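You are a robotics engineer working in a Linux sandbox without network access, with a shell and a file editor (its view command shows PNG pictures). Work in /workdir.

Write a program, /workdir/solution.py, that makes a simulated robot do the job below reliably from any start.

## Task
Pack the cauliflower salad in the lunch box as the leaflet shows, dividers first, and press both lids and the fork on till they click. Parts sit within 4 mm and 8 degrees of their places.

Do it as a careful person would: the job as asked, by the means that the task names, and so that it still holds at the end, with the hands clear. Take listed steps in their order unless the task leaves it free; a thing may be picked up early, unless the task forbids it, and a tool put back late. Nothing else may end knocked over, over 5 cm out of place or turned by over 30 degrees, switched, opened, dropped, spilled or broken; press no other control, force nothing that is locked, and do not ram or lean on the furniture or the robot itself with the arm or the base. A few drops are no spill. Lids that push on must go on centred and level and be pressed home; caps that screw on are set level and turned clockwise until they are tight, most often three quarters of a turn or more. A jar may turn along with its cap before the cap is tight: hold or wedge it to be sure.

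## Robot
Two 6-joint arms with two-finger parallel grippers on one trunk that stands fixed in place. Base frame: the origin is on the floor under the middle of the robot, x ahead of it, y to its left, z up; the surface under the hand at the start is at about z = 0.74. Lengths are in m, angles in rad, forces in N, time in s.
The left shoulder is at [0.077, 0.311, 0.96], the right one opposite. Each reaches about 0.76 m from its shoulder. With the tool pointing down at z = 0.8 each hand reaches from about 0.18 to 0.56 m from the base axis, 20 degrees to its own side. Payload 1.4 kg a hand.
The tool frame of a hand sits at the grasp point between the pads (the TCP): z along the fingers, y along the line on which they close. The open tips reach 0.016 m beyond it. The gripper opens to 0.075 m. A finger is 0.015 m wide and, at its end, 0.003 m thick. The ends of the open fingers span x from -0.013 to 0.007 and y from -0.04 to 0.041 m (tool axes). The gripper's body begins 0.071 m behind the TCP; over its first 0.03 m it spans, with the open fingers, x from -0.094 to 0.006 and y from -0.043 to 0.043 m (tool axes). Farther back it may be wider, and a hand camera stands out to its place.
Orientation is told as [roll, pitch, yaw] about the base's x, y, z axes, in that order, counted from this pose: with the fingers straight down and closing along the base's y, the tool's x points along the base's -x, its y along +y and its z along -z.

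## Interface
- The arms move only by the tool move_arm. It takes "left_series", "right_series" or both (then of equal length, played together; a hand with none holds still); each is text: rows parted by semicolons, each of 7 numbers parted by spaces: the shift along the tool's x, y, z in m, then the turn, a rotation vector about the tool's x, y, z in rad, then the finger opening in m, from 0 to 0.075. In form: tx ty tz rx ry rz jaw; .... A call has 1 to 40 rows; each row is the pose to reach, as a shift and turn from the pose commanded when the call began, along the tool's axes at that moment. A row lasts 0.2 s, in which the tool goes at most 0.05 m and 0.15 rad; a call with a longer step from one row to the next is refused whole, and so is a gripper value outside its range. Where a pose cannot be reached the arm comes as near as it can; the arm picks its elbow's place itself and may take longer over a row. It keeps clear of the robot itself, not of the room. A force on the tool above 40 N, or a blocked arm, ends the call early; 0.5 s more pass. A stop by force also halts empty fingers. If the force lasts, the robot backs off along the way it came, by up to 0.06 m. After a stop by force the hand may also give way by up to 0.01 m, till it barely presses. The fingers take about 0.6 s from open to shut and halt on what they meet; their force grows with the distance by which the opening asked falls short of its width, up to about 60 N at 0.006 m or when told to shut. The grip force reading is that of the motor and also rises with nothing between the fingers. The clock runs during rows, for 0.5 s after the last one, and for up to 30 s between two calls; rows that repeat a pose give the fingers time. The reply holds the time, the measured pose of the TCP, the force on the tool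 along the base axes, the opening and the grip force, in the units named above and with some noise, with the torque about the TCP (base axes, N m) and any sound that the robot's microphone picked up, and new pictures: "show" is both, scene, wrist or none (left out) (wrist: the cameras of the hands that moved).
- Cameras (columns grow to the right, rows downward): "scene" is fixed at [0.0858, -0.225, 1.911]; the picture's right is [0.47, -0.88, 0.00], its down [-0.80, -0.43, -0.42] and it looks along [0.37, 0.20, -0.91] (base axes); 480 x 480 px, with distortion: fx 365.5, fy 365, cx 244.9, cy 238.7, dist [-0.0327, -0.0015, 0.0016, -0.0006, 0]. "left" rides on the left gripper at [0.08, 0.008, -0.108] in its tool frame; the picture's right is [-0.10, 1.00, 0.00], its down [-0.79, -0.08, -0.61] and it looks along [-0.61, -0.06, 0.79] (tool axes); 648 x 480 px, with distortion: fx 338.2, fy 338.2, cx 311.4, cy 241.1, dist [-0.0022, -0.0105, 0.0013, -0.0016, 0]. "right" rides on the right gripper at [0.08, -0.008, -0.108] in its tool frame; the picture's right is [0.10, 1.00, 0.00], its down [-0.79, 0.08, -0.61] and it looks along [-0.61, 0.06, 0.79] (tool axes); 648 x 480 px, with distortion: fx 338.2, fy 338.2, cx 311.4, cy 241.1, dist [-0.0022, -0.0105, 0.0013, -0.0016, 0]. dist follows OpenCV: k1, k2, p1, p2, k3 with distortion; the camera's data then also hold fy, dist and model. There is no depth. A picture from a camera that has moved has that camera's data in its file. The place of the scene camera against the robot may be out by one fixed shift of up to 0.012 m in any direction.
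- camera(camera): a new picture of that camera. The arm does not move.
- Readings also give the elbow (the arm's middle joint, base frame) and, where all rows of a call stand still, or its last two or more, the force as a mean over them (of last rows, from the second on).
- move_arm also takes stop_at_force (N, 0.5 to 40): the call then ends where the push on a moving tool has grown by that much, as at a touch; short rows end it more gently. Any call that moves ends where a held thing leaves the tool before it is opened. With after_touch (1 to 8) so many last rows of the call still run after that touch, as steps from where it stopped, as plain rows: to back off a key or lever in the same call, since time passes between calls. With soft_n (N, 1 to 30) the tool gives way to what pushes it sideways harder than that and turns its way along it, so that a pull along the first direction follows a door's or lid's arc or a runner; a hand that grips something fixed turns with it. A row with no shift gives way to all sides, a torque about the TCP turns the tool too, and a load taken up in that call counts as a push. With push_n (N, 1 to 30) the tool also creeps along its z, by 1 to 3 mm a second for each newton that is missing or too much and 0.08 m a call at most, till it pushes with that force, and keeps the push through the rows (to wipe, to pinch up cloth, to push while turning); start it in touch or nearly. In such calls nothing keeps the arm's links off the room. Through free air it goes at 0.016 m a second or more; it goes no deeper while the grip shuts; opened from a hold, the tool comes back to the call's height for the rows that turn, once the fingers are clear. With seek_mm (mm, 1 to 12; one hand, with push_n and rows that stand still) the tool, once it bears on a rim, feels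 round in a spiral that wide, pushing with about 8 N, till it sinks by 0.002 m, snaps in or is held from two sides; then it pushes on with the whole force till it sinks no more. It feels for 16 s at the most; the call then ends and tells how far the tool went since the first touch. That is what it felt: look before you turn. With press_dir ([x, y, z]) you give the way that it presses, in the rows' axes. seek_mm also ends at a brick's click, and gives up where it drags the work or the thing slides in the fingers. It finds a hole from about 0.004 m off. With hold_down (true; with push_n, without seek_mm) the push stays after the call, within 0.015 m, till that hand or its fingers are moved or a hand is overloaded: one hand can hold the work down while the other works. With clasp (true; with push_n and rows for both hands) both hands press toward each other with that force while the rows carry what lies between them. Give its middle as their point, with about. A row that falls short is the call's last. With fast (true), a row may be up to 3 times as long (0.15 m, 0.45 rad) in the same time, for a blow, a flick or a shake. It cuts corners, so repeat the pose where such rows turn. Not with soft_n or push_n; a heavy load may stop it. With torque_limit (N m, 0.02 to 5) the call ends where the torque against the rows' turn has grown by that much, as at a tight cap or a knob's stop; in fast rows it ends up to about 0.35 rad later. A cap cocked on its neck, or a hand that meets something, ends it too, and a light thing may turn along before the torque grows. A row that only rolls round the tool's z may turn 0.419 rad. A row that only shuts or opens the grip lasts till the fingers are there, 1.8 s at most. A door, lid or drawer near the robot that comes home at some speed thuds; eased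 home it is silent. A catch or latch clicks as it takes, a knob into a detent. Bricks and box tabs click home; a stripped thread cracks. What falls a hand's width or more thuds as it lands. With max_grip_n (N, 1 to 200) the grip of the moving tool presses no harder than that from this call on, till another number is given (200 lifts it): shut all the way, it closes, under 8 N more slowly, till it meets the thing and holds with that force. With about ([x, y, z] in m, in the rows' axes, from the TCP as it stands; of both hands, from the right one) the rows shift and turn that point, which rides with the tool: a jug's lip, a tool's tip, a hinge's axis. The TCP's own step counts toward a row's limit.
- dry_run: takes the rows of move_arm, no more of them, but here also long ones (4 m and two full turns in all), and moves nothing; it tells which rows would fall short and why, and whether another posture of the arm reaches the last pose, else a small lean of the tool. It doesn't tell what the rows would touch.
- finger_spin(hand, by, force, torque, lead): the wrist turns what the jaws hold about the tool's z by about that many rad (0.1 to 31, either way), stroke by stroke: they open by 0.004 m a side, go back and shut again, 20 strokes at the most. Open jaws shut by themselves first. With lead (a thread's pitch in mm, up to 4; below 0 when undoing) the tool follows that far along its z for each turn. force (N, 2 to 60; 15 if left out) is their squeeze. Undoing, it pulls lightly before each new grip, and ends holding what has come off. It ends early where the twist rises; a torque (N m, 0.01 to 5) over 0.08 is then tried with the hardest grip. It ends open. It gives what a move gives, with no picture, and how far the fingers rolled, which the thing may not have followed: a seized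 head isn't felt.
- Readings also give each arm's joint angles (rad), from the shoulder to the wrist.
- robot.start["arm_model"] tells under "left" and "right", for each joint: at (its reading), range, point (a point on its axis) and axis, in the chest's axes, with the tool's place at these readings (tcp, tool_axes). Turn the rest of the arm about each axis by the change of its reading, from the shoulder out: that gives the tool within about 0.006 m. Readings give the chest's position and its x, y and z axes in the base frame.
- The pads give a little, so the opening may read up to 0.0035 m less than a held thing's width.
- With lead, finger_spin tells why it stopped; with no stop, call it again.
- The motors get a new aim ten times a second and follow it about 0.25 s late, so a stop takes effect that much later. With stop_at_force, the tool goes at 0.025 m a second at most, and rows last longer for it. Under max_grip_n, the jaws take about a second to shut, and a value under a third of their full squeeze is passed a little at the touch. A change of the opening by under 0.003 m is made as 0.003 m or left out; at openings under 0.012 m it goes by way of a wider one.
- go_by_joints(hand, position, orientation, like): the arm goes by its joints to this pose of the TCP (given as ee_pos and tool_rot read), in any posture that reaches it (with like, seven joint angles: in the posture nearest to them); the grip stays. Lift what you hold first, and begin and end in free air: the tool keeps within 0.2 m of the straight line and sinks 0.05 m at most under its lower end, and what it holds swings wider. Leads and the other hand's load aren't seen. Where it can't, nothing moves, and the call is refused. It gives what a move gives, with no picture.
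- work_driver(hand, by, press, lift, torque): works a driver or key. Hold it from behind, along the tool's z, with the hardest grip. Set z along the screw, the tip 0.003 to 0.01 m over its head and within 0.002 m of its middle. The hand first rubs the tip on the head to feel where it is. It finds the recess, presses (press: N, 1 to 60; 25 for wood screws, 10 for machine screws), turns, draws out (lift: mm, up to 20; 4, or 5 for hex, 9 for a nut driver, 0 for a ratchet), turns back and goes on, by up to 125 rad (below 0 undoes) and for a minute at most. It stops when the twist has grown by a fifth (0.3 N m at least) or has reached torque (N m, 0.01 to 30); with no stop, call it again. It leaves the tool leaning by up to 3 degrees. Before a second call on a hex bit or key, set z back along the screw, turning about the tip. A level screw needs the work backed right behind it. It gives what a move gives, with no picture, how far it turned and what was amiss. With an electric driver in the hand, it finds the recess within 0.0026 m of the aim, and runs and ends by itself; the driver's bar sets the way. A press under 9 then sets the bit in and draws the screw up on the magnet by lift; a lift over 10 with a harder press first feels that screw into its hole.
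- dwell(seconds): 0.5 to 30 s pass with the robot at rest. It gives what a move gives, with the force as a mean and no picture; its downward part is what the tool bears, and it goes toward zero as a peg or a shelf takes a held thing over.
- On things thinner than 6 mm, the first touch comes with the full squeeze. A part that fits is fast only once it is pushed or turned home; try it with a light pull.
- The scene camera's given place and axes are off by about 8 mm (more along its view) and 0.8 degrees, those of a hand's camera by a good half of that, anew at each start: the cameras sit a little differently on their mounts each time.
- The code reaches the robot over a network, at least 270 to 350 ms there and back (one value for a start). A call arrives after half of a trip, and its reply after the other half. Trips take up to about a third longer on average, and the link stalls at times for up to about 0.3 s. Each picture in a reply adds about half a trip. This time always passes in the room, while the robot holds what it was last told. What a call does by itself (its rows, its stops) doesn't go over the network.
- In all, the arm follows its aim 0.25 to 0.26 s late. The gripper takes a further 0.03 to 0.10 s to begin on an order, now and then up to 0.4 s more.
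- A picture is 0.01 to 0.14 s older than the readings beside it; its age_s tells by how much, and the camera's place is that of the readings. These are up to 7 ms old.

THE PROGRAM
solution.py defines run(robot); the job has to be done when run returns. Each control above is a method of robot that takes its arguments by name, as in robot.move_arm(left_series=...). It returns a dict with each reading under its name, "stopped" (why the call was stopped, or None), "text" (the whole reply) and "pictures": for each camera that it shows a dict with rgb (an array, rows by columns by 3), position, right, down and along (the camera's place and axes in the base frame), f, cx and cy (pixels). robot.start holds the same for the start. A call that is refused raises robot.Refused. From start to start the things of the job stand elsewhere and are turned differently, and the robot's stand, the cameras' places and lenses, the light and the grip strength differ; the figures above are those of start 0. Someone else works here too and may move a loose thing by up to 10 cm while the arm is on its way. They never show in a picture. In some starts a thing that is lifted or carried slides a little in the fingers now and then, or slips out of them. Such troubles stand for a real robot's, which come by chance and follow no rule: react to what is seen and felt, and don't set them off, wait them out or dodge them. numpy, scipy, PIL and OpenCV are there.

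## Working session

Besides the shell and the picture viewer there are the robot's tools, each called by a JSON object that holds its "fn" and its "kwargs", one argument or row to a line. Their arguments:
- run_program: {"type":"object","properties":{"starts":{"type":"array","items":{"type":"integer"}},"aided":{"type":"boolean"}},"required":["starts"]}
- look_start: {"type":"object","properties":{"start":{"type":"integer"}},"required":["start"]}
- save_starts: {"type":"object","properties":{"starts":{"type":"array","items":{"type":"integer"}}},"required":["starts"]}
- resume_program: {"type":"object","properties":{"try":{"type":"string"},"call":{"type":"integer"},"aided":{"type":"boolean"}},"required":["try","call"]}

Start 0 reads:
time: 0.0
left_ee_pos: [0.2645, 0.4646, 1.0162]
left_tool_rot: [0.004, -0.007, 0.014]
left_ft_force: [1.3, -0.2, -0.3]
left_wrist_torque: [0.02, -0.03, -0.02]
left_gripper_width: 0.0751
left_grip_force: 0.1
left_joint angles: [-0.588, 0.101, 0.0, 1.574, 1.459, 1.569, -0.572]
left_elbow: [0.099, 0.326, 1.2233]
right_ee_pos: [0.3106, -0.126, 0.9613]
right_tool_rot: [0.007, -0.016, 0.018]
right_ft_force: [-1.6, -0.4, -0.8]
right_wrist_torque: [0.02, 0.01, -0.02]
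right_gripper_width: 0.0751
right_grip_force: 0.1
right_joint angles: [0.536, 0.255, 0.0, 1.609, 1.26, 1.573, 0.518]
right_elbow: [0.1341, -0.2561, 1.215]
chest position: [-0.0001, 0.0001, 0.96]
chest axes: [[1.0, 0.0004, 0.0], [-0.0004, 1.0, 0.0], [0.0, 0.0, 1.0]]
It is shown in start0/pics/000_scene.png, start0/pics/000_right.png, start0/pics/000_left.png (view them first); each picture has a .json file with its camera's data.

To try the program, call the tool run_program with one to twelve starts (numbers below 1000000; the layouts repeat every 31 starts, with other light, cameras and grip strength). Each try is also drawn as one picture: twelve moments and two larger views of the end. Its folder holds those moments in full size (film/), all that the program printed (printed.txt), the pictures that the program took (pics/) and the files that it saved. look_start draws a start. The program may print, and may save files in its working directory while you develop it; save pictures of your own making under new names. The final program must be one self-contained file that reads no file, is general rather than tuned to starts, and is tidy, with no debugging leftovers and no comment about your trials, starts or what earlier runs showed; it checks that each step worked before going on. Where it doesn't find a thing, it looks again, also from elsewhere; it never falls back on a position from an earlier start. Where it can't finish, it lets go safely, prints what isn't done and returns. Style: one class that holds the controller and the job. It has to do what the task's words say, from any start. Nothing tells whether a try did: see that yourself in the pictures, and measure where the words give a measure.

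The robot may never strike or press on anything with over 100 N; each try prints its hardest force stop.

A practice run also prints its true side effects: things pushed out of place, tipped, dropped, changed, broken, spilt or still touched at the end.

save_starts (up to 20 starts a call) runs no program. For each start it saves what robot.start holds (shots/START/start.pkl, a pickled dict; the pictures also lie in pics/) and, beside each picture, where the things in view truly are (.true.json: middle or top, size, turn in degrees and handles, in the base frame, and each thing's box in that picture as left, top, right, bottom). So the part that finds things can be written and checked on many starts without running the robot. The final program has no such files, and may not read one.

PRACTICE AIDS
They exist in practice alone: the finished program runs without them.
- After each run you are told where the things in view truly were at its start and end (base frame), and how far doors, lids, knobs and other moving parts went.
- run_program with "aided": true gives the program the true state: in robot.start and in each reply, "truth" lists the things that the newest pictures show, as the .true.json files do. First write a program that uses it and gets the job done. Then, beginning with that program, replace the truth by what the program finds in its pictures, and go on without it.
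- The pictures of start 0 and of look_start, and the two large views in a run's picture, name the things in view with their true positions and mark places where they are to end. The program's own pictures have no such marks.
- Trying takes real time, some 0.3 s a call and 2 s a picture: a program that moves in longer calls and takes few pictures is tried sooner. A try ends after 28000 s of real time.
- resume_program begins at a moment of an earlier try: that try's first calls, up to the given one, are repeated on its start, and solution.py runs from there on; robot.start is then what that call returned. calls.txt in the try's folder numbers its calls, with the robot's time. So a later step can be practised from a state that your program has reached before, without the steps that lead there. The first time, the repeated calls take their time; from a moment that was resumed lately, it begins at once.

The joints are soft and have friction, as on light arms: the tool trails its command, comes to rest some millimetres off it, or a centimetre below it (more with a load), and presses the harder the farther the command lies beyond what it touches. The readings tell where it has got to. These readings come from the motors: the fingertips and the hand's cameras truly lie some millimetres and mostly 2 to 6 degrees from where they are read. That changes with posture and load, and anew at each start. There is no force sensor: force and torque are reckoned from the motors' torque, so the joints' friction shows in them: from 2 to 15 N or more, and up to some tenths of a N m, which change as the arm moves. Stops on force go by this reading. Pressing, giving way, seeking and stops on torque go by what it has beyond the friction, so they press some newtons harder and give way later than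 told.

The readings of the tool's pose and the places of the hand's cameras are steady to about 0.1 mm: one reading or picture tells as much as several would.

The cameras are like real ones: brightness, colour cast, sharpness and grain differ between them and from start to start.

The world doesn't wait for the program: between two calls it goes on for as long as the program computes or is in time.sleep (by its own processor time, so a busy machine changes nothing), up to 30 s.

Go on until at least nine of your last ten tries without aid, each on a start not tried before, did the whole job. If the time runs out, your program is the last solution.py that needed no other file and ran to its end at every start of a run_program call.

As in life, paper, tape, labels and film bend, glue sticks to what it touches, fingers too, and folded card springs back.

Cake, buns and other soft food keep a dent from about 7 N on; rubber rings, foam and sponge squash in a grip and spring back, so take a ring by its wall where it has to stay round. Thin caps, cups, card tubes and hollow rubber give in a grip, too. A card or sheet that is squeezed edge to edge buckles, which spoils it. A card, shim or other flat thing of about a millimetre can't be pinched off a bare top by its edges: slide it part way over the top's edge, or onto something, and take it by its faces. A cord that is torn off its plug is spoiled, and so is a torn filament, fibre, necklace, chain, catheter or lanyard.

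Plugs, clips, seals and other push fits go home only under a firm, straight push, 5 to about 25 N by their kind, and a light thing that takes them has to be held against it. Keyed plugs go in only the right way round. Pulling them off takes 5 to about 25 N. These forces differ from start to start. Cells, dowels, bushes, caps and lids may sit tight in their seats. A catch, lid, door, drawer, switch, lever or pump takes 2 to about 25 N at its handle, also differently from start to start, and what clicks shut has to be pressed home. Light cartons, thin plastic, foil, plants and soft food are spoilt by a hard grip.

```bash
cd /workdir; ls -laR . | head -50; cat start0/pics/*.json; nproc; free -g; python3 -c "import numpy, scipy, cv2, PIL; print(numpy.__version__, scipy.__version__, cv2.__version__, PIL.__version__)"; pip list 2>/dev/null
```

```text
.:
total 16
drwxr-xr-x  4 agent agent 4096 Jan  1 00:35 .
drwxr-xr-x 22 root  root  4096 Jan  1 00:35 ..
drwxr-xr-x  2 agent agent 4096 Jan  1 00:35 pics
drwxr-xr-x  3 agent agent 4096 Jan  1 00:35 start0

./pics:
total 8
drwxr-xr-x 2 agent agent 4096 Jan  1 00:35 .
drwxr-xr-x 4 agent agent 4096 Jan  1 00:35 ..

./start0:
total 12
drwxr-xr-x 3 agent agent 4096 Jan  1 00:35 .
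drwxr-xr-x 4 agent agent 4096 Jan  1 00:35 ..
drwxr-xr-x 2 agent agent 4096 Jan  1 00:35 pics

./start0/pics:
total 1128
drwxr-xr-x 2 agent agent   4096 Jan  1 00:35 .
drwxr-xr-x 3 agent agent   4096 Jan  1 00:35 ..
-rw-r--r-- 1 agent agent    279 Jan  1  1970 000_left.json
-rw-r--r-- 1 agent agent 412022 Jan  1  1970 000_left.png
-rw-r--r-- 1 agent agent    278 Jan  1  1970 000_right.json
-rw-r--r-- 1 agent agent 391554 Jan  1  1970 000_right.png
-rw-r--r-- 1 agent agent    275 Jan  1  1970 000_scene.json
-rw-r--r-- 1 agent agent 327474 Jan  1  1970 000_scene.png
{"position": [0.1829, 0.4711, 1.1236], "right": [0.0818, 0.9966, 0.0047], "down": [0.7836, -0.0672, 0.6175], "along": [0.6158, -0.0469, -0.7866], "f": 338.2, "cx": 311.4, "cy": 241.1, "fy": 338.2, "dist": [-0.0022, -0.0105, 0.0013, -0.0016, 0], "model": "radial", "age_s": 0.028}{"position": [0.2299, -0.1353, 1.0684], "right": [-0.1158, 0.9932, 0.0066], "down": [0.7763, 0.0864, 0.6244], "along": [0.6197, 0.0775, -0.781], "f": 338.2, "cx": 311.4, "cy": 241.1, "fy": 338.2, "dist": [-0.0022, -0.0105, 0.0013, -0.0016, 0], "model": "radial", "age_s": 0.018}{"position": [0.0858, -0.225, 1.911], "right": [0.4719, -0.8816, 0.0], "down": [-0.802, -0.4293, -0.4153], "along": [0.3662, 0.196, -0.9097], "f": 365.5, "cx": 244.9, "cy": 238.7, "fy": 365.0, "dist": [-0.0327, -0.0015, 0.0016, -0.0006, 0], "model": "radial", "age_s": 0.049}2
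               total        used        free      shared  buff/cache   available
Mem:               3           0           3           0           0           3
Swap:              0           0           0
2.3.5 1.16.1 4.12.0 12.3.0
```

View /workdir/start0/pics/000_scene.png

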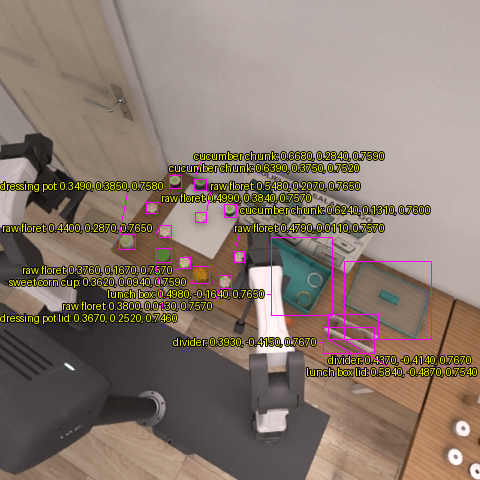

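View /workdir/start0/pics/000_right.png

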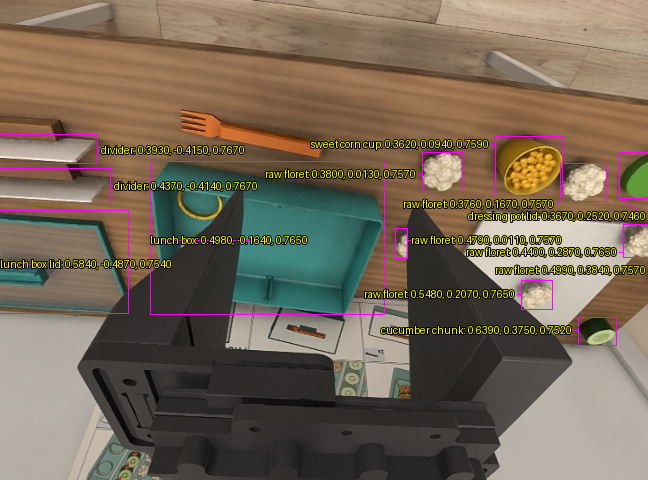

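View /workdir/start0/pics/000_left.png

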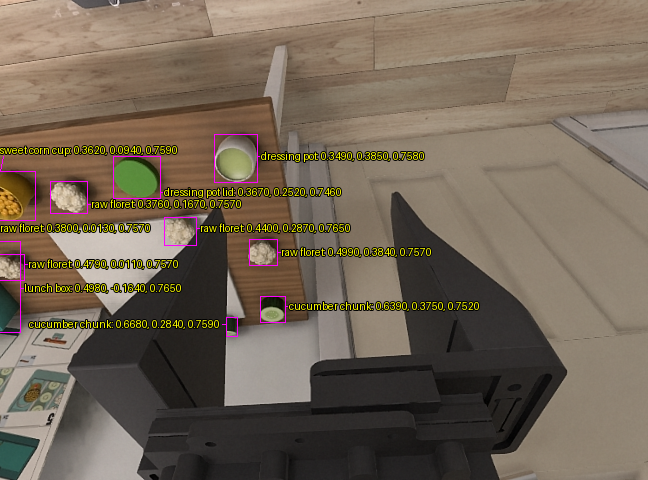

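{"fn": "save_starts", "kwargs": {
  "starts": [0,1,2,3,4,5,6,7,8,9,10,11]
}}

```text
shots/0: start.pkl, pics/000_scene.true.json, pics/000_right.true.json, pics/000_left.true.json
shots/1: start.pkl, pics/000_scene.true.json, pics/000_right.true.json, pics/000_left.true.json
shots/2: start.pkl, pics/000_scene.true.json, pics/000_right.true.json, pics/000_left.true.json
shots/3: start.pkl, pics/000_scene.true.json, pics/000_right.true.json, pics/000_left.true.json
shots/4: start.pkl, pics/000_scene.true.json, pics/000_right.true.json, pics/000_left.true.json
shots/5: start.pkl, pics/000_scene.true.json, pics/000_right.true.json, pics/000_left.true.json
shots/6: start.pkl, pics/000_scene.true.json, pics/000_right.true.json, pics/000_left.true.json
shots/7: start.pkl, pics/000_scene.true.json, pics/000_right.true.json, pics/000_left.true.json
shots/8: start.pkl, pics/000_scene.true.json, pics/000_right.true.json, pics/000_left.true.json
shots/9: start.pkl, pics/000_scene.true.json, pics/000_right.true.json, pics/000_left.true.json
shots/10: start.pkl, pics/000_scene.true.json, pics/000_right.true.json, pics/000_left.true.json
shots/11: start.pkl, pics/000_scene.true.json, pics/000_right.true.json, pics/000_left.true.json
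```

{"fn": "look_start", "kwargs": {
  "start": 1
}}

```text
time: 0.0
left_ee_pos: [0.2681, 0.2933, 0.9598]
left_tool_rot: [0.001, -0.012, -0.005]
left_ft_force: [-0.9, -0.2, 0.3]
left_wrist_torque: [0.01, -0.02, -0.02]
left_gripper_width: 0.0749
left_grip_force: 0.0
left_joint angles: [0.03, -0.082, 0.0, 1.983, 1.229, 1.574, 0.024]
left_elbow: [0.0581, 0.3, 1.2231]
right_ee_pos: [0.2706, -0.0094, 0.9626]
right_tool_rot: [0.025, -0.002, 0.019]
right_ft_force: [-0.7, -0.2, 0.8]
right_wrist_torque: [0.02, -0.02, 0.02]
right_gripper_width: 0.0749
right_grip_force: 0.0
right_joint angles: [0.846, 0.429, 0.0, 1.37, 1.323, 1.555, 0.827]
right_elbow: [0.1461, -0.2031, 1.1999]
chest position: [0.0001, 0.0001, 0.9601]
chest axes: [[1.0, 0.0, 0.0], [0.0, 1.0, 0.0], [0.0, 0.0, 1.0]]
pictures: runs/002_start1/pics/000_scene.png, runs/002_start1/pics/000_right.png, runs/002_start1/pics/000_left.png
```

```bash
cd /workdir; ls shots/0/pics; cat shots/0/pics/000_scene.true.json; echo; python3 -c "
import pickle
s=pickle.load(open('shots/0/start.pkl','rb'))
for k,v in s.items():
    if k=='pictures':
        for c,p in v.items(): print(c,{a:(b if a!='rgb' else b.shape) for a,b in p.items()})
    else: print(k,repr(v))
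"
```

```text
000_left.json
000_left.png
000_left.true.json
000_right.json
000_right.png
000_right.true.json
000_scene.json
000_scene.png
000_scene.true.json
{"time_s": 0.0, "things": [{"name": "lunch box", "centre": [0.498, -0.164, 0.765], "size": [0.236, 0.162, 0.05], "yaw": -95.0, "tilt": 0, "foot_top_z": [0.74, 0.79], "box": [271, 237, 332, 315]}, {"name": "divider", "centre": [0.393, -0.415, 0.767], "size": [0.155, 0.003, 0.044], "yaw": -89.0, "tilt": 0, "foot_top_z": [0.745, 0.789], "box": [323, 327, 374, 353]}, {"name": "divider", "centre": [0.437, -0.414, 0.767], "size": [0.155, 0.003, 0.044], "yaw": -89.0, "tilt": 0, "foot_top_z": [0.745, 0.789], "box": [328, 314, 378, 339]}, {"name": "raw floret", "centre": [0.479, 0.011, 0.757], "size": [0.041, 0.039, 0.034], "yaw": 40.0, "tilt": 0, "foot_top_z": [0.74, 0.774], "box": [234, 251, 244, 262]}, {"name": "raw floret", "centre": [0.44, 0.287, 0.765], "size": [0.041, 0.039, 0.034], "yaw": -91.0, "tilt": 0, "foot_top_z": [0.748, 0.782], "box": [159, 225, 171, 237]}, {"name": "raw floret", "centre": [0.376, 0.167, 0.757], "size": [0.041, 0.039, 0.034], "yaw": -109.0, "tilt": 0, "foot_top_z": [0.74, 0.774], "box": [179, 257, 190, 268]}, {"name": "raw floret", "centre": [0.499, 0.384, 0.757], "size": [0.041, 0.039, 0.034], "yaw": 34.0, "tilt": 0, "foot_top_z": [0.74, 0.774], "box": [146, 202, 157, 213]}, {"name": "raw floret", "centre": [0.548, 0.207, 0.765], "size": [0.041, 0.039, 0.034], "yaw": 98.0, "tilt": 0, "foot_top_z": [0.748, 0.782], "box": [195, 212, 206, 222]}, {"name": "raw floret", "centre": [0.38, 0.013, 0.757], "size": [0.041, 0.039, 0.034], "yaw": -163.0, "tilt": 0, "foot_top_z": [0.74, 0.774], "box": [219, 275, 231, 288]}, {"name": "cucumber chunk", "centre": [0.639, 0.375, 0.752], "size": [0.042, 0.042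, 0.024], "yaw": -89.0, "tilt": 0, "foot_top_z": [0.74, 0.764], "box": [169, 175, 181, 188]}, {"name": "cucumber chunk", "centre": [0.668, 0.284, 0.759], "size": [0.042, 0.042, 0.024], "yaw": -31.0, "tilt": 22, "foot_top_z": [0.737, 0.781], "box": [194, 179, 206, 190]}, {"name": "cucumber chunk", "centre": [0.624, 0.131, 0.76], "size": [0.042, 0.042, 0.024], "yaw": -28.0, "tilt": 0, "foot_top_z": [0.748, 0.772], "box": [224, 204, 236, 217]}, {"name": "sweet corn cup", "centre": [0.362, 0.094, 0.759], "size": [0.053, 0.053, 0.038], "yaw": 11.0, "tilt": 0, "foot_top_z": [0.74, 0.778], "box": [193, 266, 209, 283]}, {"name": "dressing pot", "centre": [0.349, 0.385, 0.758], "size": [0.045, 0.045, 0.037], "yaw": -80.0, "tilt": 0, "foot_top_z": [0.74, 0.777], "box": [119, 234, 135, 249]}, {"name": "dressing pot lid", "centre": [0.367, 0.252, 0.746], "size": [0.052, 0.052, 0.012], "yaw": -86.0, "tilt": 0, "foot_top_z": [0.74, 0.752], "box": [155, 248, 171, 262]}, {"name": "lunch box lid", "centre": [0.584, -0.487, 0.754], "size": [0.244, 0.17, 0.029], "yaw": -90.0, "tilt": 0, "foot_top_z": [0.74, 0.769], "box": [344, 261, 431, 339]}]}
stopped None
text 'time: 0.0\nleft_ee_pos: [0.2645, 0.4646, 1.0162]\nleft_tool_rot: [0.004, -0.007, 0.014]\nleft_ft_force: [1.3, -0.2, -0.3]\nleft_wrist_torque: [0.02, -0.03, -0.02]\nleft_gripper_width: 0.0751\nleft_grip_force: 0.1\nleft_joint angles: [-0.588, 0.101, 0.0, 1.574, 1.459, 1.569, -0.572]\nleft_elbow: [0.099, 0.326, 1.2233]\nright_ee_pos: [0.3106, -0.126, 0.9613]\nright_tool_rot: [0.007, -0.016, 0.018]\nright_ft_force: [-1.6, -0.4, -0.8]\nright_wrist_torque: [0.02, 0.01, -0.02]\nright_gripper_width: 0.0751\nright_grip_force: 0.1\nright_joint angles: [0.536, 0.255, 0.0, 1.609, 1.26, 1.573, 0.518]\nright_elbow: [0.1341, -0.2561, 1.215]\nchest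 position: [-0.0001, 0.0001, 0.96]\nchest axes: [[1.0, 0.0004, 0.0], [-0.0004, 1.0, 0.0], [0.0, 0.0, 1.0]]'
time 0.0
left_ee_pos [0.2645, 0.4646, 1.0162]
left_tool_rot [0.004, -0.007, 0.014]
left_ft_force [1.3, -0.2, -0.3]
left_wrist_torque [0.02, -0.03, -0.02]
left_gripper_width 0.0751
left_grip_force 0.1
left_joint angles [-0.588, 0.101, 0.0, 1.574, 1.459, 1.569, -0.572]
left_elbow [0.099, 0.326, 1.2233]
right_ee_pos [0.3106, -0.126, 0.9613]
right_tool_rot [0.007, -0.016, 0.018]
right_ft_force [-1.6, -0.4, -0.8]
right_wrist_torque [0.02, 0.01, -0.02]
right_gripper_width 0.0751
right_grip_force 0.1
right_joint angles [0.536, 0.255, 0.0, 1.609, 1.26, 1.573, 0.518]
right_elbow [0.1341, -0.2561, 1.215]
chest position [-0.0001, 0.0001, 0.96]
chest axes [[1.0, 0.0004, 0.0], [-0.0004, 1.0, 0.0], [0.0, 0.0, 1.0]]
scene {'position': array([ 0.0858, -0.225 ,  1.911 ]), 'right': array([ 0.4719, -0.8816,  0.    ]), 'down': array([-0.802 , -0.4293, -0.4153]), 'along': array([ 0.3662,  0.196 , -0.9097]), 'f': 365.5, 'cx': 244.9, 'cy': 238.7, 'fy': 365.0, 'dist': array([-0.0327, -0.0015,  0.0016, -0.0006,  0.    ]), 'model': 'radial', 'age_s': 0.049, 'rgb': (480, 480, 3)}
right {'position': array([ 0.2299, -0.1353,  1.0684]), 'right': array([-0.1158,  0.9932,  0.0066]), 'down': array([0.7763, 0.0864, 0.6244]), 'along': array([ 0.6197,  0.0775, -0.781 ]), 'f': 338.2, 'cx': 311.4, 'cy': 241.1, 'fy': 338.2, 'dist': array([-0.0022, -0.0105,  0.0013, -0.0016,  0.    ]), 'model': 'radial', 'age_s': 0.018, 'rgb': (480, 648, 3)}
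left {'position': array([0.1829, 0.4711, 1.1236]), 'right': array([0.0818, 0.9966, 0.0047]), 'down': array([ 0.7836, -0.0672,  0.6175]), 'along': array([ 0.6158, -0.0469, -0.7866]), 'f': 338.2, 'cx': 311.4, 'cy': 241.1, 'fy': 338.2, 'dist': array([-0.0022, -0.0105,  0.0013, -0.0016,  0.    ]), 'model': 'radial', 'age_s': 0.028, 'rgb': (480, 648, 3)}
arm_model {'left': {'at': [-0.5873, 0.10071, 0.0, 1.57376, 1.45892, 1.56975, -0.57334], 'range': [[-2.58309, 3.01942], [-1.53589, 2.05949], [0.0, 0.0], [0.03491, 3.05433], [-1.53589, 1.53589], [0.03491, 3.10669], [-2.05949, 2.05949]], 'point': [[0.06, 0.3, -0.0409], [0.0767, 0.3111, 0.0], [0.0767, 0.3111, 0.0], [0.0988, 0.3258, 0.2627], [0.3068, 0.4642, 0.297], [0.3402, 0.4865, 0.2233], [0.3075, 0.4647, 0.1877]], 'axis': [[0.0, 0.0, -1.0], [-0.5541, 0.8324, 0.0], [0.0, 0.0, 0.0], [-0.5541, 0.8324, 0.0], [-0.5541, 0.8324, 0.0], [0.8324, 0.5541, 0.0081], [-0.0073, -0.0037, 1.0]], 'slides': [False, False, False, False, False, False, False], 'tcp': [0.2645, 0.4646, 0.0563], 'tool_axes': [[-0.9999, -0.014, -0.0074], [-0.0141, 0.9999, 0.0036], [0.0073, 0.0037, -1.0]]}, 'right': {'at': [0.53582, 0.25464, 0.0, 1.60919, 1.26083, 1.57184, 0.51906], 'range': [[-2.58309, 3.01942], [-1.53589, 2.05949], [0.0, 0.0], [0.03491, 3.05433], [-1.53589, 1.53589], [0.03491, 3.10669], [-2.05949, 2.05949]], 'point': [[0.06, -0.3, -0.0409], [0.0772, -0.2898, 0.0], [0.0772, -0.2898, 0.0], [0.1344, -0.2558, 0.2555], [0.351, -0.1272, 0.2421], [0.386, -0.1064, 0.1688], [0.3526, -0.1263, 0.1329]], 'axis': [[0.0, 0.0, 1.0], [-0.5105, 0.8599, 0.0], [0.0, 0.0, 0.0], [-0.5105, 0.8599, 0.0], [-0.5105, 0.8599, 0.0], [-0.8598, -0.5104, -0.0169], [0.015, 0.0078, -0.9999]], 'slides': [False, False, False, False, False, False, False], 'tcp': [0.3106, -0.126, 0.0012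], 'tool_axes': [[-0.9997, -0.0166, -0.0151], [-0.0167, 0.9998, 0.0075], [0.015, 0.0078, -0.9999]]}}
```

View /workdir/runs/002_start1/pics/000_scene.png

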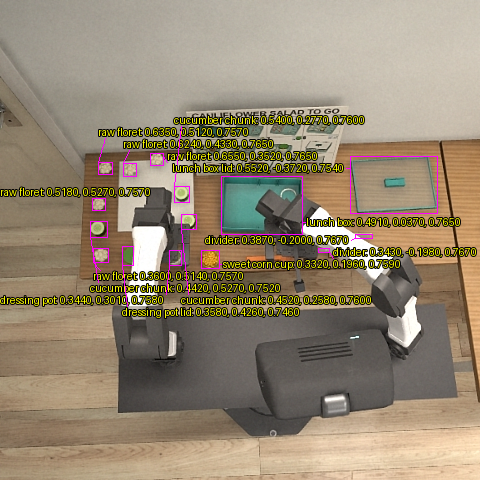

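```bash
cd /workdir; mkdir -p dev; python3 -c "
import pickle,cv2,numpy as np,json
ims=[]
for i in range(12):
    s=pickle.load(open(f'shots/{i}/start.pkl','rb'))
    ims.append(s['pictures']['scene']['rgb'])
    p=s['pictures']['scene']
    print(i,p['position'],p['along'],p['f'],p['rgb'].shape,s['left_ee_pos'],s['right_ee_pos'], s['pictures']['left']['f'],s['pictures']['left']['rgb'].shape,s['chest position'])
for k in range(2):
  m=np.vstack([np.hstack(ims[k*6+r*3:k*6+r*3+3]) for r in range(2)])
  cv2.imwrite(f'dev/scenes{k}.png',m[...,::-1])
for i in range(12):
    print('---',i)
    T={}
    for t in json.load(open(f'shots/{i}/pics/000_scene.true.json'))['things']:
        print(t['name'],t['centre'],t['size'],t['yaw'],t['tilt'],t['foot_top_z'], {k:v for k,v in t.items() if k not in ('name','centre','size','yaw','tilt','foot_top_z','box')})
"
```

```text
0 [ 0.0858 -0.225   1.911 ] [ 0.3662  0.196  -0.9097] 365.5 (480, 480, 3) [0.2645, 0.4646, 1.0162] [0.3106, -0.126, 0.9613] 338.2 (480, 648, 3) [-0.0001, 0.0001, 0.96]
1 [-0.0242  0.1185  2.2459] [ 0.2744 -0.0155 -0.9615] 520.8 (480, 480, 3) [0.2681, 0.2933, 0.9598] [0.2706, -0.0094, 0.9626] 338.2 (480, 648, 3) [0.0001, 0.0001, 0.9601]
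2 [0.0206 0.52   1.7739] [ 0.4367 -0.2985 -0.8486] 498.4 (480, 480, 3) [0.2853, 0.2764, 1.0181] [0.268, -0.025, 0.9613] 338.2 (480, 648, 3) [0.0, -0.0001, 0.96]
3 [ 0.0369 -0.2524  1.8915] [ 0.3262  0.1403 -0.9348] 432.5 (480, 480, 3) [0.3563, 0.1769, 0.9615] [0.3142, -0.1138, 0.9813] 338.2 (480, 648, 3) [0.0, -0.0001, 0.9601]
4 [-0.4169 -0.8003  2.3247] [ 0.4567  0.3995 -0.7949] 624.2 (480, 480, 3) [0.3334, 0.2154, 0.9943] [0.3195, -0.0917, 0.9626] 338.2 (480, 648, 3) [-0.0003, 0.0001, 0.96]
5 [0.0604 0.1555 1.9187] [ 0.3225 -0.1017 -0.9411] 434.5 (480, 480, 3) [0.2468, 0.4773, 0.9588] [0.3189, -0.0926, 0.9619] 338.2 (480, 648, 3) [0.0001, 0.0, 0.9602]
6 [0.1377 0.5258 1.7245] [ 0.282  -0.3542 -0.8917] 464.0 (480, 480, 3) [0.2898, 0.1717, 1.0153] [0.315, -0.1048, 0.9888] 338.2 (480, 648, 3) [-0.0001, -0.0, 0.9599]
7 [-0.0397  0.0922  2.2172] [ 0.3311  0.01   -0.9435] 577.4 (480, 480, 3) [0.1753, 0.524, 0.9825] [0.2687, 0.03, 0.9627] 338.2 (480, 648, 3) [-0.0001, -0.0001, 0.96]
8 [0.058  0.2036 1.8667] [ 0.3001 -0.078  -0.9507] 433.4 (480, 480, 3) [0.3184, 0.2362, 0.9597] [0.2681, -0.0579, 0.9605] 338.2 (480, 648, 3) [-0.0001, 0.0, 0.96]
9 [-0.0198  0.0167  1.8842] [ 0.3887 -0.0431 -0.9203] 452.7 (480, 480, 3) [0.2693, 0.4495, 0.9581] [0.3008, -0.1414, 0.9605] 338.2 (480, 648, 3) [0.0, 0.0001, 0.96]
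10 [ 0.1266 -0.2609  1.8977] [ 0.3384  0.2233 -0.9141] 410.7 (480, 480, 3) [0.3006, 0.2592, 0.9838] [0.27, -0.054, 0.9995] 338.2 (480, 648, 3) [-0.0, 0.0, 0.96]
11 [-0.2338  0.8278  1.2778] [ 0.6256 -0.6333 -0.4556] 526.5 (480, 480, 3) [0.3437, 0.3321, 0.9607] [0.2697, -0.0257, 0.9625] 338.2 (480, 648, 3) [-0.0001, 0.0001, 0.96]
--- 0
lunch box [0.498, -0.164, 0.765] [0.236, 0.162, 0.05] -95.0 0 [0.74, 0.79] {}
divider [0.393, -0.415, 0.767] [0.155, 0.003, 0.044] -89.0 0 [0.745, 0.789] {}
divider [0.437, -0.414, 0.767] [0.155, 0.003, 0.044] -89.0 0 [0.745, 0.789] {}
raw floret [0.479, 0.011, 0.757] [0.041, 0.039, 0.034] 40.0 0 [0.74, 0.774] {}
raw floret [0.44, 0.287, 0.765] [0.041, 0.039, 0.034] -91.0 0 [0.748, 0.782] {}
raw floret [0.376, 0.167, 0.757] [0.041, 0.039, 0.034] -109.0 0 [0.74, 0.774] {}
raw floret [0.499, 0.384, 0.757] [0.041, 0.039, 0.034] 34.0 0 [0.74, 0.774] {}
raw floret [0.548, 0.207, 0.765] [0.041, 0.039, 0.034] 98.0 0 [0.748, 0.782] {}
raw floret [0.38, 0.013, 0.757] [0.041, 0.039, 0.034] -163.0 0 [0.74, 0.774] {}
cucumber chunk [0.639, 0.375, 0.752] [0.042, 0.042, 0.024] -89.0 0 [0.74, 0.764] {}
cucumber chunk [0.668, 0.284, 0.759] [0.042, 0.042, 0.024] -31.0 22 [0.737, 0.781] {}
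cucumber chunk [0.624, 0.131, 0.76] [0.042, 0.042, 0.024] -28.0 0 [0.748, 0.772] {}
sweet corn cup [0.362, 0.094, 0.759] [0.053, 0.053, 0.038] 11.0 0 [0.74, 0.778] {}
dressing pot [0.349, 0.385, 0.758] [0.045, 0.045, 0.037] -80.0 0 [0.74, 0.777] {}
dressing pot lid [0.367, 0.252, 0.746] [0.052, 0.052, 0.012] -86.0 0 [0.74, 0.752] {}
lunch box lid [0.584, -0.487, 0.754] [0.244, 0.17, 0.029] -90.0 0 [0.74, 0.769] {}
--- 1
lunch box [0.491, 0.037, 0.765] [0.236, 0.162, 0.05] -94.0 0 [0.74, 0.79] {}
divider [0.343, -0.198, 0.767] [0.155, 0.003, 0.044] -93.0 0 [0.745, 0.789] {}
divider [0.387, -0.2, 0.767] [0.155, 0.003, 0.044] -93.0 0 [0.745, 0.789] {}
raw floret [0.518, 0.527, 0.757] [0.041, 0.039, 0.034] 27.0 0 [0.74, 0.774] {}
raw floret [0.518, 0.353, 0.765] [0.041, 0.039, 0.034] 53.0 0 [0.748, 0.782] {}
raw floret [0.624, 0.433, 0.765] [0.041, 0.039, 0.034] 4.0 0 [0.748, 0.782] {}
raw floret [0.36, 0.514, 0.757] [0.041, 0.039, 0.034] -110.0 0 [0.74, 0.774] {}
raw floret [0.635, 0.512, 0.757] [0.041, 0.039, 0.034] -32.0 0 [0.74, 0.774] {}
raw floret [0.655, 0.352, 0.765] [0.041, 0.039, 0.034] 83.0 0 [0.748, 0.782] {}
cucumber chunk [0.442, 0.527, 0.752] [0.042, 0.042, 0.024] -43.0 0 [0.74, 0.764] {}
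cucumber chunk [0.452, 0.258, 0.76] [0.042, 0.042, 0.024] 40.0 0 [0.748, 0.772] {}
cucumber chunk [0.54, 0.277, 0.76] [0.042, 0.042, 0.024] -6.0 0 [0.748, 0.772] {}
sweet corn cup [0.332, 0.196, 0.759] [0.053, 0.053, 0.038] -136.0 0 [0.74, 0.778] {}
dressing pot [0.344, 0.301, 0.758] [0.045, 0.045, 0.037] -79.0 0 [0.74, 0.777] {}
dressing pot lid [0.358, 0.426, 0.746] [0.052, 0.052, 0.012] -38.0 0 [0.74, 0.752] {}
lunch box lid [0.552, -0.372, 0.754] [0.244, 0.17, 0.029] -89.0 0 [0.74, 0.769] {}
--- 2
lunch box [0.503, 0.022, 0.765] [0.236, 0.162, 0.05] -90.0 0 [0.74, 0.79] {}
divider [0.366, -0.209, 0.767] [0.155, 0.003, 0.044] -99.0 0 [0.745, 0.789] {}
divider [0.41, -0.216, 0.767] [0.155, 0.003, 0.044] -99.0 0 [0.745, 0.789] {}
raw floret [0.598, 0.518, 0.757] [0.041, 0.039, 0.034] -85.0 0 [0.74, 0.774] {}
raw floret [0.664, 0.515, 0.757] [0.041, 0.039, 0.034] -67.0 0 [0.74, 0.774] {}
raw floret [0.366, 0.405, 0.757] [0.041, 0.039, 0.034] 89.0 0 [0.74, 0.774] {}
raw floret [0.414, 0.418, 0.756] [0.041, 0.039, 0.034] -88.0 63 [0.73, 0.782] {}
raw floret [0.527, 0.529, 0.757] [0.041, 0.039, 0.034] 65.0 0 [0.74, 0.774] {}
raw floret [0.348, 0.321, 0.757] [0.041, 0.039, 0.034] -36.0 0 [0.74, 0.774] {}
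cucumber chunk [0.51, 0.376, 0.76] [0.042, 0.042, 0.024] -107.0 0 [0.748, 0.772] {}
cucumber chunk [0.623, 0.422, 0.76] [0.042, 0.042, 0.024] 90.0 0 [0.748, 0.772] {}
cucumber chunk [0.66, 0.312, 0.76] [0.042, 0.042, 0.024] -109.0 0 [0.748, 0.772] {}
sweet corn cup [0.384, 0.246, 0.759] [0.053, 0.053, 0.038] -84.0 0 [0.74, 0.778] {}
dressing pot [0.365, 0.131, 0.758] [0.045, 0.045, 0.037] -88.0 0 [0.74, 0.777] {}
dressing pot lid [0.386, 0.52, 0.746] [0.052, 0.052, 0.012] -176.0 0 [0.74, 0.752] {}
lunch box lid [0.574, -0.437, 0.754] [0.244, 0.17, 0.029] -103.0 0 [0.74, 0.769] {}
--- 3
lunch box [0.439, -0.107, 0.765] [0.236, 0.162, 0.05] -96.0 0 [0.74, 0.79] {}
divider [0.311, -0.358, 0.767] [0.155, 0.003, 0.044] -91.0 0 [0.745, 0.789] {}
divider [0.355, -0.358, 0.767] [0.155, 0.003, 0.044] -91.0 0 [0.745, 0.789] {}
raw floret [0.422, 0.333, 0.765] [0.041, 0.039, 0.034] -90.0 0 [0.748, 0.782] {}
raw floret [0.476, 0.169, 0.765] [0.041, 0.039, 0.034] 92.0 0 [0.748, 0.782] {}
raw floret [0.574, 0.333, 0.765] [0.041, 0.039, 0.034] 4.0 0 [0.748, 0.782] {}
raw floret [0.595, 0.216, 0.765] [0.041, 0.039, 0.034] 97.0 0 [0.748, 0.782] {}
raw floret [0.498, 0.257, 0.765] [0.041, 0.039, 0.034] 98.0 0 [0.748, 0.782] {}
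raw floret [0.48, 0.073, 0.757] [0.041, 0.039, 0.034] -131.0 0 [0.74, 0.774] {}
cucumber chunk [0.297, 0.024, 0.752] [0.042, 0.042, 0.024] -170.0 0 [0.74, 0.764] {}
cucumber chunk [0.329, 0.419, 0.752] [0.042, 0.042, 0.024] -144.0 0 [0.74, 0.764] {}
cucumber chunk [0.545, 0.421, 0.752] [0.042, 0.042, 0.024] -2.0 0 [0.74, 0.764] {}
sweet corn cup [0.309, 0.114, 0.759] [0.053, 0.053, 0.038] -125.0 0 [0.74, 0.778] {}
dressing pot [0.318, 0.207, 0.758] [0.045, 0.045, 0.037] -103.0 0 [0.74, 0.777] {}
dressing pot lid [0.319, 0.282, 0.746] [0.052, 0.052, 0.012] 93.0 0 [0.74, 0.752] {}
lunch box lid [0.523, -0.444, 0.754] [0.244, 0.17, 0.029] -92.0 0 [0.74, 0.769] {}
--- 4
lunch box [0.419, -0.054, 0.765] [0.236, 0.162, 0.05] -87.0 0 [0.74, 0.79] {}
divider [0.33, -0.27, 0.767] [0.155, 0.003, 0.044] -103.0 0 [0.745, 0.789] {}
divider [0.373, -0.28, 0.767] [0.155, 0.003, 0.044] -103.0 0 [0.745, 0.789] {}
raw floret [0.422, 0.383, 0.765] [0.041, 0.039, 0.034] -90.0 0 [0.748, 0.782] {}
raw floret [0.496, 0.276, 0.765] [0.041, 0.039, 0.034] 175.0 0 [0.748, 0.782] {}
raw floret [0.305, 0.469, 0.757] [0.041, 0.039, 0.034] -31.0 0 [0.74, 0.774] {}
raw floret [0.423, 0.296, 0.765] [0.041, 0.039, 0.034] -55.0 0 [0.748, 0.782] {}
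raw floret [0.478, 0.483, 0.757] [0.041, 0.039, 0.034] -73.0 0 [0.74, 0.774] {}
raw floret [0.501, 0.143, 0.757] [0.041, 0.039, 0.034] 148.0 0 [0.74, 0.774] {}
cucumber chunk [0.275, 0.112, 0.752] [0.042, 0.042, 0.024] 84.0 0 [0.74, 0.764] {}
cucumber chunk [0.363, 0.391, 0.756] [0.042, 0.042, 0.024] -169.0 12 [0.739, 0.773] {}
cucumber chunk [0.61, 0.261, 0.76] [0.042, 0.042, 0.024] 121.0 0 [0.748, 0.772] {}
sweet corn cup [0.354, 0.131, 0.759] [0.053, 0.053, 0.038] -163.0 0 [0.74, 0.778] {}
dressing pot [0.321, 0.267, 0.758] [0.045, 0.045, 0.037] -87.0 0 [0.74, 0.777] {}
dressing pot lid [0.289, 0.379, 0.746] [0.052, 0.052, 0.012] 148.0 0 [0.74, 0.752] {}
lunch box lid [0.508, -0.398, 0.754] [0.244, 0.17, 0.029] -90.0 0 [0.74, 0.769] {}
--- 5
lunch box [0.445, -0.113, 0.765] [0.236, 0.162, 0.05] -89.0 0 [0.74, 0.79] {}
divider [0.304, -0.336, 0.767] [0.155, 0.003, 0.044] -80.0 0 [0.745, 0.789] {}
divider [0.347, -0.328, 0.767] [0.155, 0.003, 0.044] -80.0 0 [0.745, 0.789] {}
raw floret [0.434, 0.432, 0.757] [0.041, 0.039, 0.034] -111.0 0 [0.74, 0.774] {}
raw floret [0.485, 0.097, 0.757] [0.041, 0.039, 0.034] -23.0 0 [0.74, 0.774] {}
raw floret [0.567, 0.428, 0.757] [0.041, 0.039, 0.034] -31.0 0 [0.74, 0.774] {}
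raw floret [0.585, 0.348, 0.765] [0.041, 0.039, 0.034] 93.0 0 [0.748, 0.782] {}
raw floret [0.498, 0.257, 0.765] [0.041, 0.039, 0.034] 98.0 0 [0.748, 0.782] {}
raw floret [0.605, 0.267, 0.765] [0.041, 0.039, 0.034] -140.0 0 [0.748, 0.782] {}
cucumber chunk [0.401, 0.219, 0.76] [0.042, 0.042, 0.024] -81.0 0 [0.748, 0.772] {}
cucumber chunk [0.32, 0.434, 0.752] [0.042, 0.042, 0.024] -177.0 0 [0.74, 0.764] {}
cucumber chunk [0.4, 0.064, 0.752] [0.042, 0.042, 0.024] 63.0 0 [0.74, 0.764] {}
sweet corn cup [0.309, 0.003, 0.759] [0.053, 0.053, 0.038] -121.0 0 [0.74, 0.778] {}
dressing pot [0.318, 0.221, 0.758] [0.045, 0.045, 0.037] -123.0 0 [0.74, 0.777] {}
dressing pot lid [0.323, 0.321, 0.746] [0.052, 0.052, 0.012] -53.0 0 [0.74, 0.752] {}
lunch box lid [0.51, -0.488, 0.754] [0.244, 0.17, 0.029] 80.0 0 [0.74, 0.769] {}
--- 6
lunch box [0.503, -0.028, 0.765] [0.236, 0.162, 0.05] -90.0 0 [0.74, 0.79] {}
divider [0.369, -0.288, 0.767] [0.155, 0.003, 0.044] -106.0 0 [0.745, 0.789] {}
divider [0.412, -0.3, 0.767] [0.155, 0.003, 0.044] -106.0 0 [0.745, 0.789] {}
raw floret [0.519, 0.147, 0.757] [0.041, 0.039, 0.034] 176.0 0 [0.74, 0.774] {}
raw floret [0.523, 0.407, 0.765] [0.041, 0.039, 0.034] -91.0 0 [0.748, 0.782] {}
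raw floret [0.624, 0.383, 0.765] [0.041, 0.039, 0.034] 4.0 0 [0.748, 0.782] {}
raw floret [0.333, 0.22, 0.757] [0.041, 0.039, 0.034] -58.0 0 [0.74, 0.774] {}
raw floret [0.556, 0.481, 0.757] [0.041, 0.039, 0.034] -166.0 0 [0.74, 0.774] {}
raw floret [0.341, 0.152, 0.757] [0.041, 0.039, 0.034] -92.0 0 [0.74, 0.774] {}
cucumber chunk [0.411, 0.467, 0.752] [0.042, 0.042, 0.024] 3.0 0 [0.74, 0.764] {}
cucumber chunk [0.61, 0.302, 0.76] [0.042, 0.042, 0.024] -89.0 0 [0.748, 0.772] {}
cucumber chunk [0.677, 0.253, 0.758] [0.042, 0.042, 0.024] 116.0 9 [0.741, 0.774] {}
sweet corn cup [0.417, 0.142, 0.759] [0.053, 0.053, 0.038] -59.0 0 [0.74, 0.778] {}
dressing pot [0.365, 0.296, 0.758] [0.045, 0.045, 0.037] -157.0 0 [0.74, 0.777] {}
dressing pot lid [0.365, 0.373, 0.746] [0.052, 0.052, 0.012] 2.0 0 [0.74, 0.752] {}
lunch box lid [0.554, -0.4, 0.754] [0.244, 0.17, 0.029] -94.0 0 [0.74, 0.769] {}
--- 7
lunch box [0.553, 0.072, 0.765] [0.236, 0.162, 0.05] -90.0 0 [0.74, 0.79] {}
divider [0.412, -0.215, 0.767] [0.155, 0.003, 0.044] -103.0 0 [0.745, 0.789] {}
divider [0.455, -0.225, 0.767] [0.155, 0.003, 0.044] -103.0 0 [0.745, 0.789] {}
raw floret [0.522, 0.483, 0.765] [0.041, 0.039, 0.034] -90.0 0 [0.748, 0.782] {}
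raw floret [0.704, 0.39, 0.765] [0.041, 0.039, 0.034] 101.0 0 [0.748, 0.782] {}
raw floret [0.674, 0.483, 0.765] [0.041, 0.039, 0.034] 4.0 0 [0.748, 0.782] {}
raw floret [0.443, 0.569, 0.757] [0.041, 0.039, 0.034] 85.0 0 [0.74, 0.774] {}
raw floret [0.592, 0.583, 0.757] [0.041, 0.039, 0.034] -68.0 0 [0.74, 0.774] {}
raw floret [0.48, 0.232, 0.757] [0.041, 0.039, 0.034] -24.0 0 [0.74, 0.774] {}
cucumber chunk [0.497, 0.418, 0.76] [0.042, 0.042, 0.024] -10.0 0 [0.748, 0.772] {}
cucumber chunk [0.462, 0.502, 0.752] [0.042, 0.042, 0.024] 157.0 0 [0.74, 0.764] {}
cucumber chunk [0.593, 0.255, 0.752] [0.042, 0.042, 0.024] -61.0 0 [0.74, 0.764] {}
sweet corn cup [0.402, 0.234, 0.759] [0.053, 0.053, 0.038] 11.0 0 [0.74, 0.778] {}
dressing pot [0.423, 0.397, 0.758] [0.045, 0.045, 0.037] 93.0 0 [0.74, 0.777] {}
dressing pot lid [0.363, 0.515, 0.746] [0.052, 0.052, 0.012] -149.0 0 [0.74, 0.752] {}
lunch box lid [0.642, -0.277, 0.754] [0.244, 0.17, 0.029] -89.0 0 [0.74, 0.769] {}
--- 8
lunch box [0.456, -0.045, 0.765] [0.236, 0.162, 0.05] -78.0 0 [0.74, 0.79] {}
divider [0.333, -0.282, 0.767] [0.155, 0.003, 0.044] -90.0 0 [0.745, 0.789] {}
divider [0.377, -0.282, 0.767] [0.155, 0.003, 0.044] -90.0 0 [0.745, 0.789] {}
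raw floret [0.472, 0.383, 0.765] [0.041, 0.039, 0.034] -90.0 0 [0.748, 0.782] {}
raw floret [0.581, 0.303, 0.765] [0.041, 0.039, 0.034] 105.0 0 [0.748, 0.782] {}
raw floret [0.604, 0.474, 0.757] [0.041, 0.039, 0.034] -16.0 0 [0.74, 0.774] {}
raw floret [0.319, 0.261, 0.757] [0.041, 0.039, 0.034] -79.0 0 [0.74, 0.774] {}
raw floret [0.533, 0.127, 0.757] [0.041, 0.039, 0.034] -103.0 0 [0.74, 0.774] {}
raw floret [0.486, 0.47, 0.757] [0.041, 0.039, 0.034] 179.0 0 [0.74, 0.774] {}
cucumber chunk [0.389, 0.461, 0.752] [0.042, 0.042, 0.024] -27.0 0 [0.74, 0.764] {}
cucumber chunk [0.465, 0.131, 0.752] [0.042, 0.042, 0.024] 96.0 0 [0.74, 0.764] {}
cucumber chunk [0.656, 0.25, 0.76] [0.042, 0.042, 0.024] -120.0 0 [0.748, 0.772] {}
sweet corn cup [0.365, 0.166, 0.759] [0.053, 0.053, 0.038] -73.0 0 [0.74, 0.778] {}
dressing pot [0.381, 0.25, 0.758] [0.045, 0.045, 0.037] -89.0 0 [0.74, 0.777] {}
dressing pot lid [0.381, 0.383, 0.746] [0.052, 0.052, 0.012] 5.0 0 [0.74, 0.752] {}
lunch box lid [0.565, -0.4, 0.754] [0.244, 0.17, 0.029] -97.0 0 [0.74, 0.769] {}
--- 9
lunch box [0.444, -0.075, 0.765] [0.236, 0.162, 0.05] -92.0 0 [0.74, 0.79] {}
divider [0.322, -0.309, 0.767] [0.155, 0.003, 0.044] -87.0 0 [0.745, 0.789] {}
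divider [0.366, -0.307, 0.767] [0.155, 0.003, 0.044] -87.0 0 [0.745, 0.789] {}
raw floret [0.282, 0.125, 0.757] [0.041, 0.039, 0.034] 12.0 0 [0.74, 0.774] {}
raw floret [0.495, 0.426, 0.757] [0.041, 0.039, 0.034] -126.0 0 [0.74, 0.774] {}
raw floret [0.601, 0.427, 0.757] [0.041, 0.039, 0.034] 18.0 0 [0.74, 0.774] {}
raw floret [0.453, 0.175, 0.765] [0.041, 0.039, 0.034] 165.0 0 [0.748, 0.782] {}
raw floret [0.3, 0.354, 0.757] [0.041, 0.039, 0.034] 115.0 0 [0.74, 0.774] {}
raw floret [0.573, 0.268, 0.765] [0.041, 0.039, 0.034] -30.0 0 [0.748, 0.782] {}
cucumber chunk [0.539, 0.179, 0.76] [0.042, 0.042, 0.024] -47.0 0 [0.748, 0.772] {}
cucumber chunk [0.607, 0.177, 0.76] [0.042, 0.042, 0.024] -102.0 0 [0.748, 0.772] {}
cucumber chunk [0.491, 0.097, 0.752] [0.042, 0.042, 0.024] 21.0 0 [0.74, 0.764] {}
sweet corn cup [0.294, -0.032, 0.759] [0.053, 0.053, 0.038] -121.0 0 [0.74, 0.778] {}
dressing pot [0.353, 0.096, 0.758] [0.045, 0.045, 0.037] -63.0 0 [0.74, 0.777] {}
dressing pot lid [0.31, 0.217, 0.746] [0.052, 0.052, 0.012] 87.0 0 [0.74, 0.752] {}
lunch box lid [0.498, -0.461, 0.754] [0.244, 0.17, 0.029] -89.0 0 [0.74, 0.769] {}
--- 10
lunch box [0.49, -0.019, 0.765] [0.236, 0.162, 0.05] -93.0 0 [0.74, 0.79] {}
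divider [0.354, -0.301, 0.767] [0.155, 0.003, 0.044] -67.0 0 [0.745, 0.789] {}
divider [0.395, -0.284, 0.767] [0.155, 0.003, 0.044] -67.0 0 [0.745, 0.789] {}
raw floret [0.389, 0.271, 0.757] [0.041, 0.039, 0.034] 76.0 0 [0.74, 0.774] {}
raw floret [0.416, 0.228, 0.755] [0.041, 0.039, 0.034] -13.0 66 [0.725, 0.786] {}
raw floret [0.624, 0.383, 0.765] [0.041, 0.039, 0.034] 4.0 0 [0.748, 0.782] {}
raw floret [0.472, 0.307, 0.765] [0.041, 0.039, 0.034] 51.0 0 [0.748, 0.782] {}
raw floret [0.548, 0.307, 0.765] [0.041, 0.039, 0.034] 98.0 0 [0.748, 0.782] {}
raw floret [0.62, 0.473, 0.757] [0.041, 0.039, 0.034] 87.0 0 [0.74, 0.774] {}
cucumber chunk [0.544, 0.456, 0.752] [0.042, 0.042, 0.024] 53.0 0 [0.74, 0.764] {}
cucumber chunk [0.563, 0.206, 0.76] [0.042, 0.042, 0.024] 75.0 0 [0.748, 0.772] {}
cucumber chunk [0.344, 0.091, 0.752] [0.042, 0.042, 0.024] 21.0 0 [0.74, 0.764] {}
sweet corn cup [0.355, 0.175, 0.759] [0.053, 0.053, 0.038] -83.0 0 [0.74, 0.778] {}
dressing pot [0.323, 0.271, 0.758] [0.045, 0.045, 0.037] 10.0 0 [0.74, 0.777] {}
dressing pot lid [0.377, 0.397, 0.746] [0.052, 0.052, 0.012] 102.0 0 [0.74, 0.752] {}
lunch box lid [0.587, -0.412, 0.754] [0.244, 0.17, 0.029] -92.0 0 [0.74, 0.769] {}
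--- 11
lunch box [0.386, 0.027, 0.765] [0.236, 0.162, 0.05] -94.0 0 [0.74, 0.79] {}
divider [0.248, -0.19, 0.767] [0.155, 0.003, 0.044] -103.0 0 [0.745, 0.789] {}
divider [0.291, -0.2, 0.767] [0.155, 0.003, 0.044] -103.0 0 [0.745, 0.789] {}
raw floret [0.372, 0.433, 0.765] [0.041, 0.039, 0.034] -90.0 0 [0.748, 0.782] {}
raw floret [0.393, 0.524, 0.757] [0.041, 0.039, 0.034] -62.0 0 [0.74, 0.774] {}
raw floret [0.471, 0.532, 0.757] [0.041, 0.039, 0.034] -43.0 0 [0.74, 0.774] {}
raw floret [0.45, 0.344, 0.765] [0.041, 0.039, 0.034] 65.0 0 [0.748, 0.782] {}
raw floret [0.361, 0.205, 0.757] [0.041, 0.039, 0.034] 174.0 0 [0.74, 0.774] {}
raw floret [0.455, 0.19, 0.757] [0.041, 0.039, 0.034] -79.0 0 [0.74, 0.774] {}
cucumber chunk [0.274, 0.33, 0.752] [0.042, 0.042, 0.024] 4.0 0 [0.74, 0.764] {}
cucumber chunk [0.442, 0.262, 0.76] [0.042, 0.042, 0.024] 106.0 0 [0.748, 0.772] {}
cucumber chunk [0.558, 0.281, 0.76] [0.042, 0.042, 0.024] -119.0 0 [0.748, 0.772] {}
sweet corn cup [0.278, 0.227, 0.759] [0.053, 0.053, 0.038] -90.0 0 [0.74, 0.778] {}
dressing pot [0.251, 0.159, 0.758] [0.045, 0.045, 0.037] 106.0 0 [0.74, 0.777] {}
dressing pot lid [0.284, 0.416, 0.746] [0.052, 0.052, 0.012] -128.0 0 [0.74, 0.752] {}
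lunch box lid [0.448, -0.364, 0.754] [0.244, 0.17, 0.029] -91.0 0 [0.74, 0.769] {}
```

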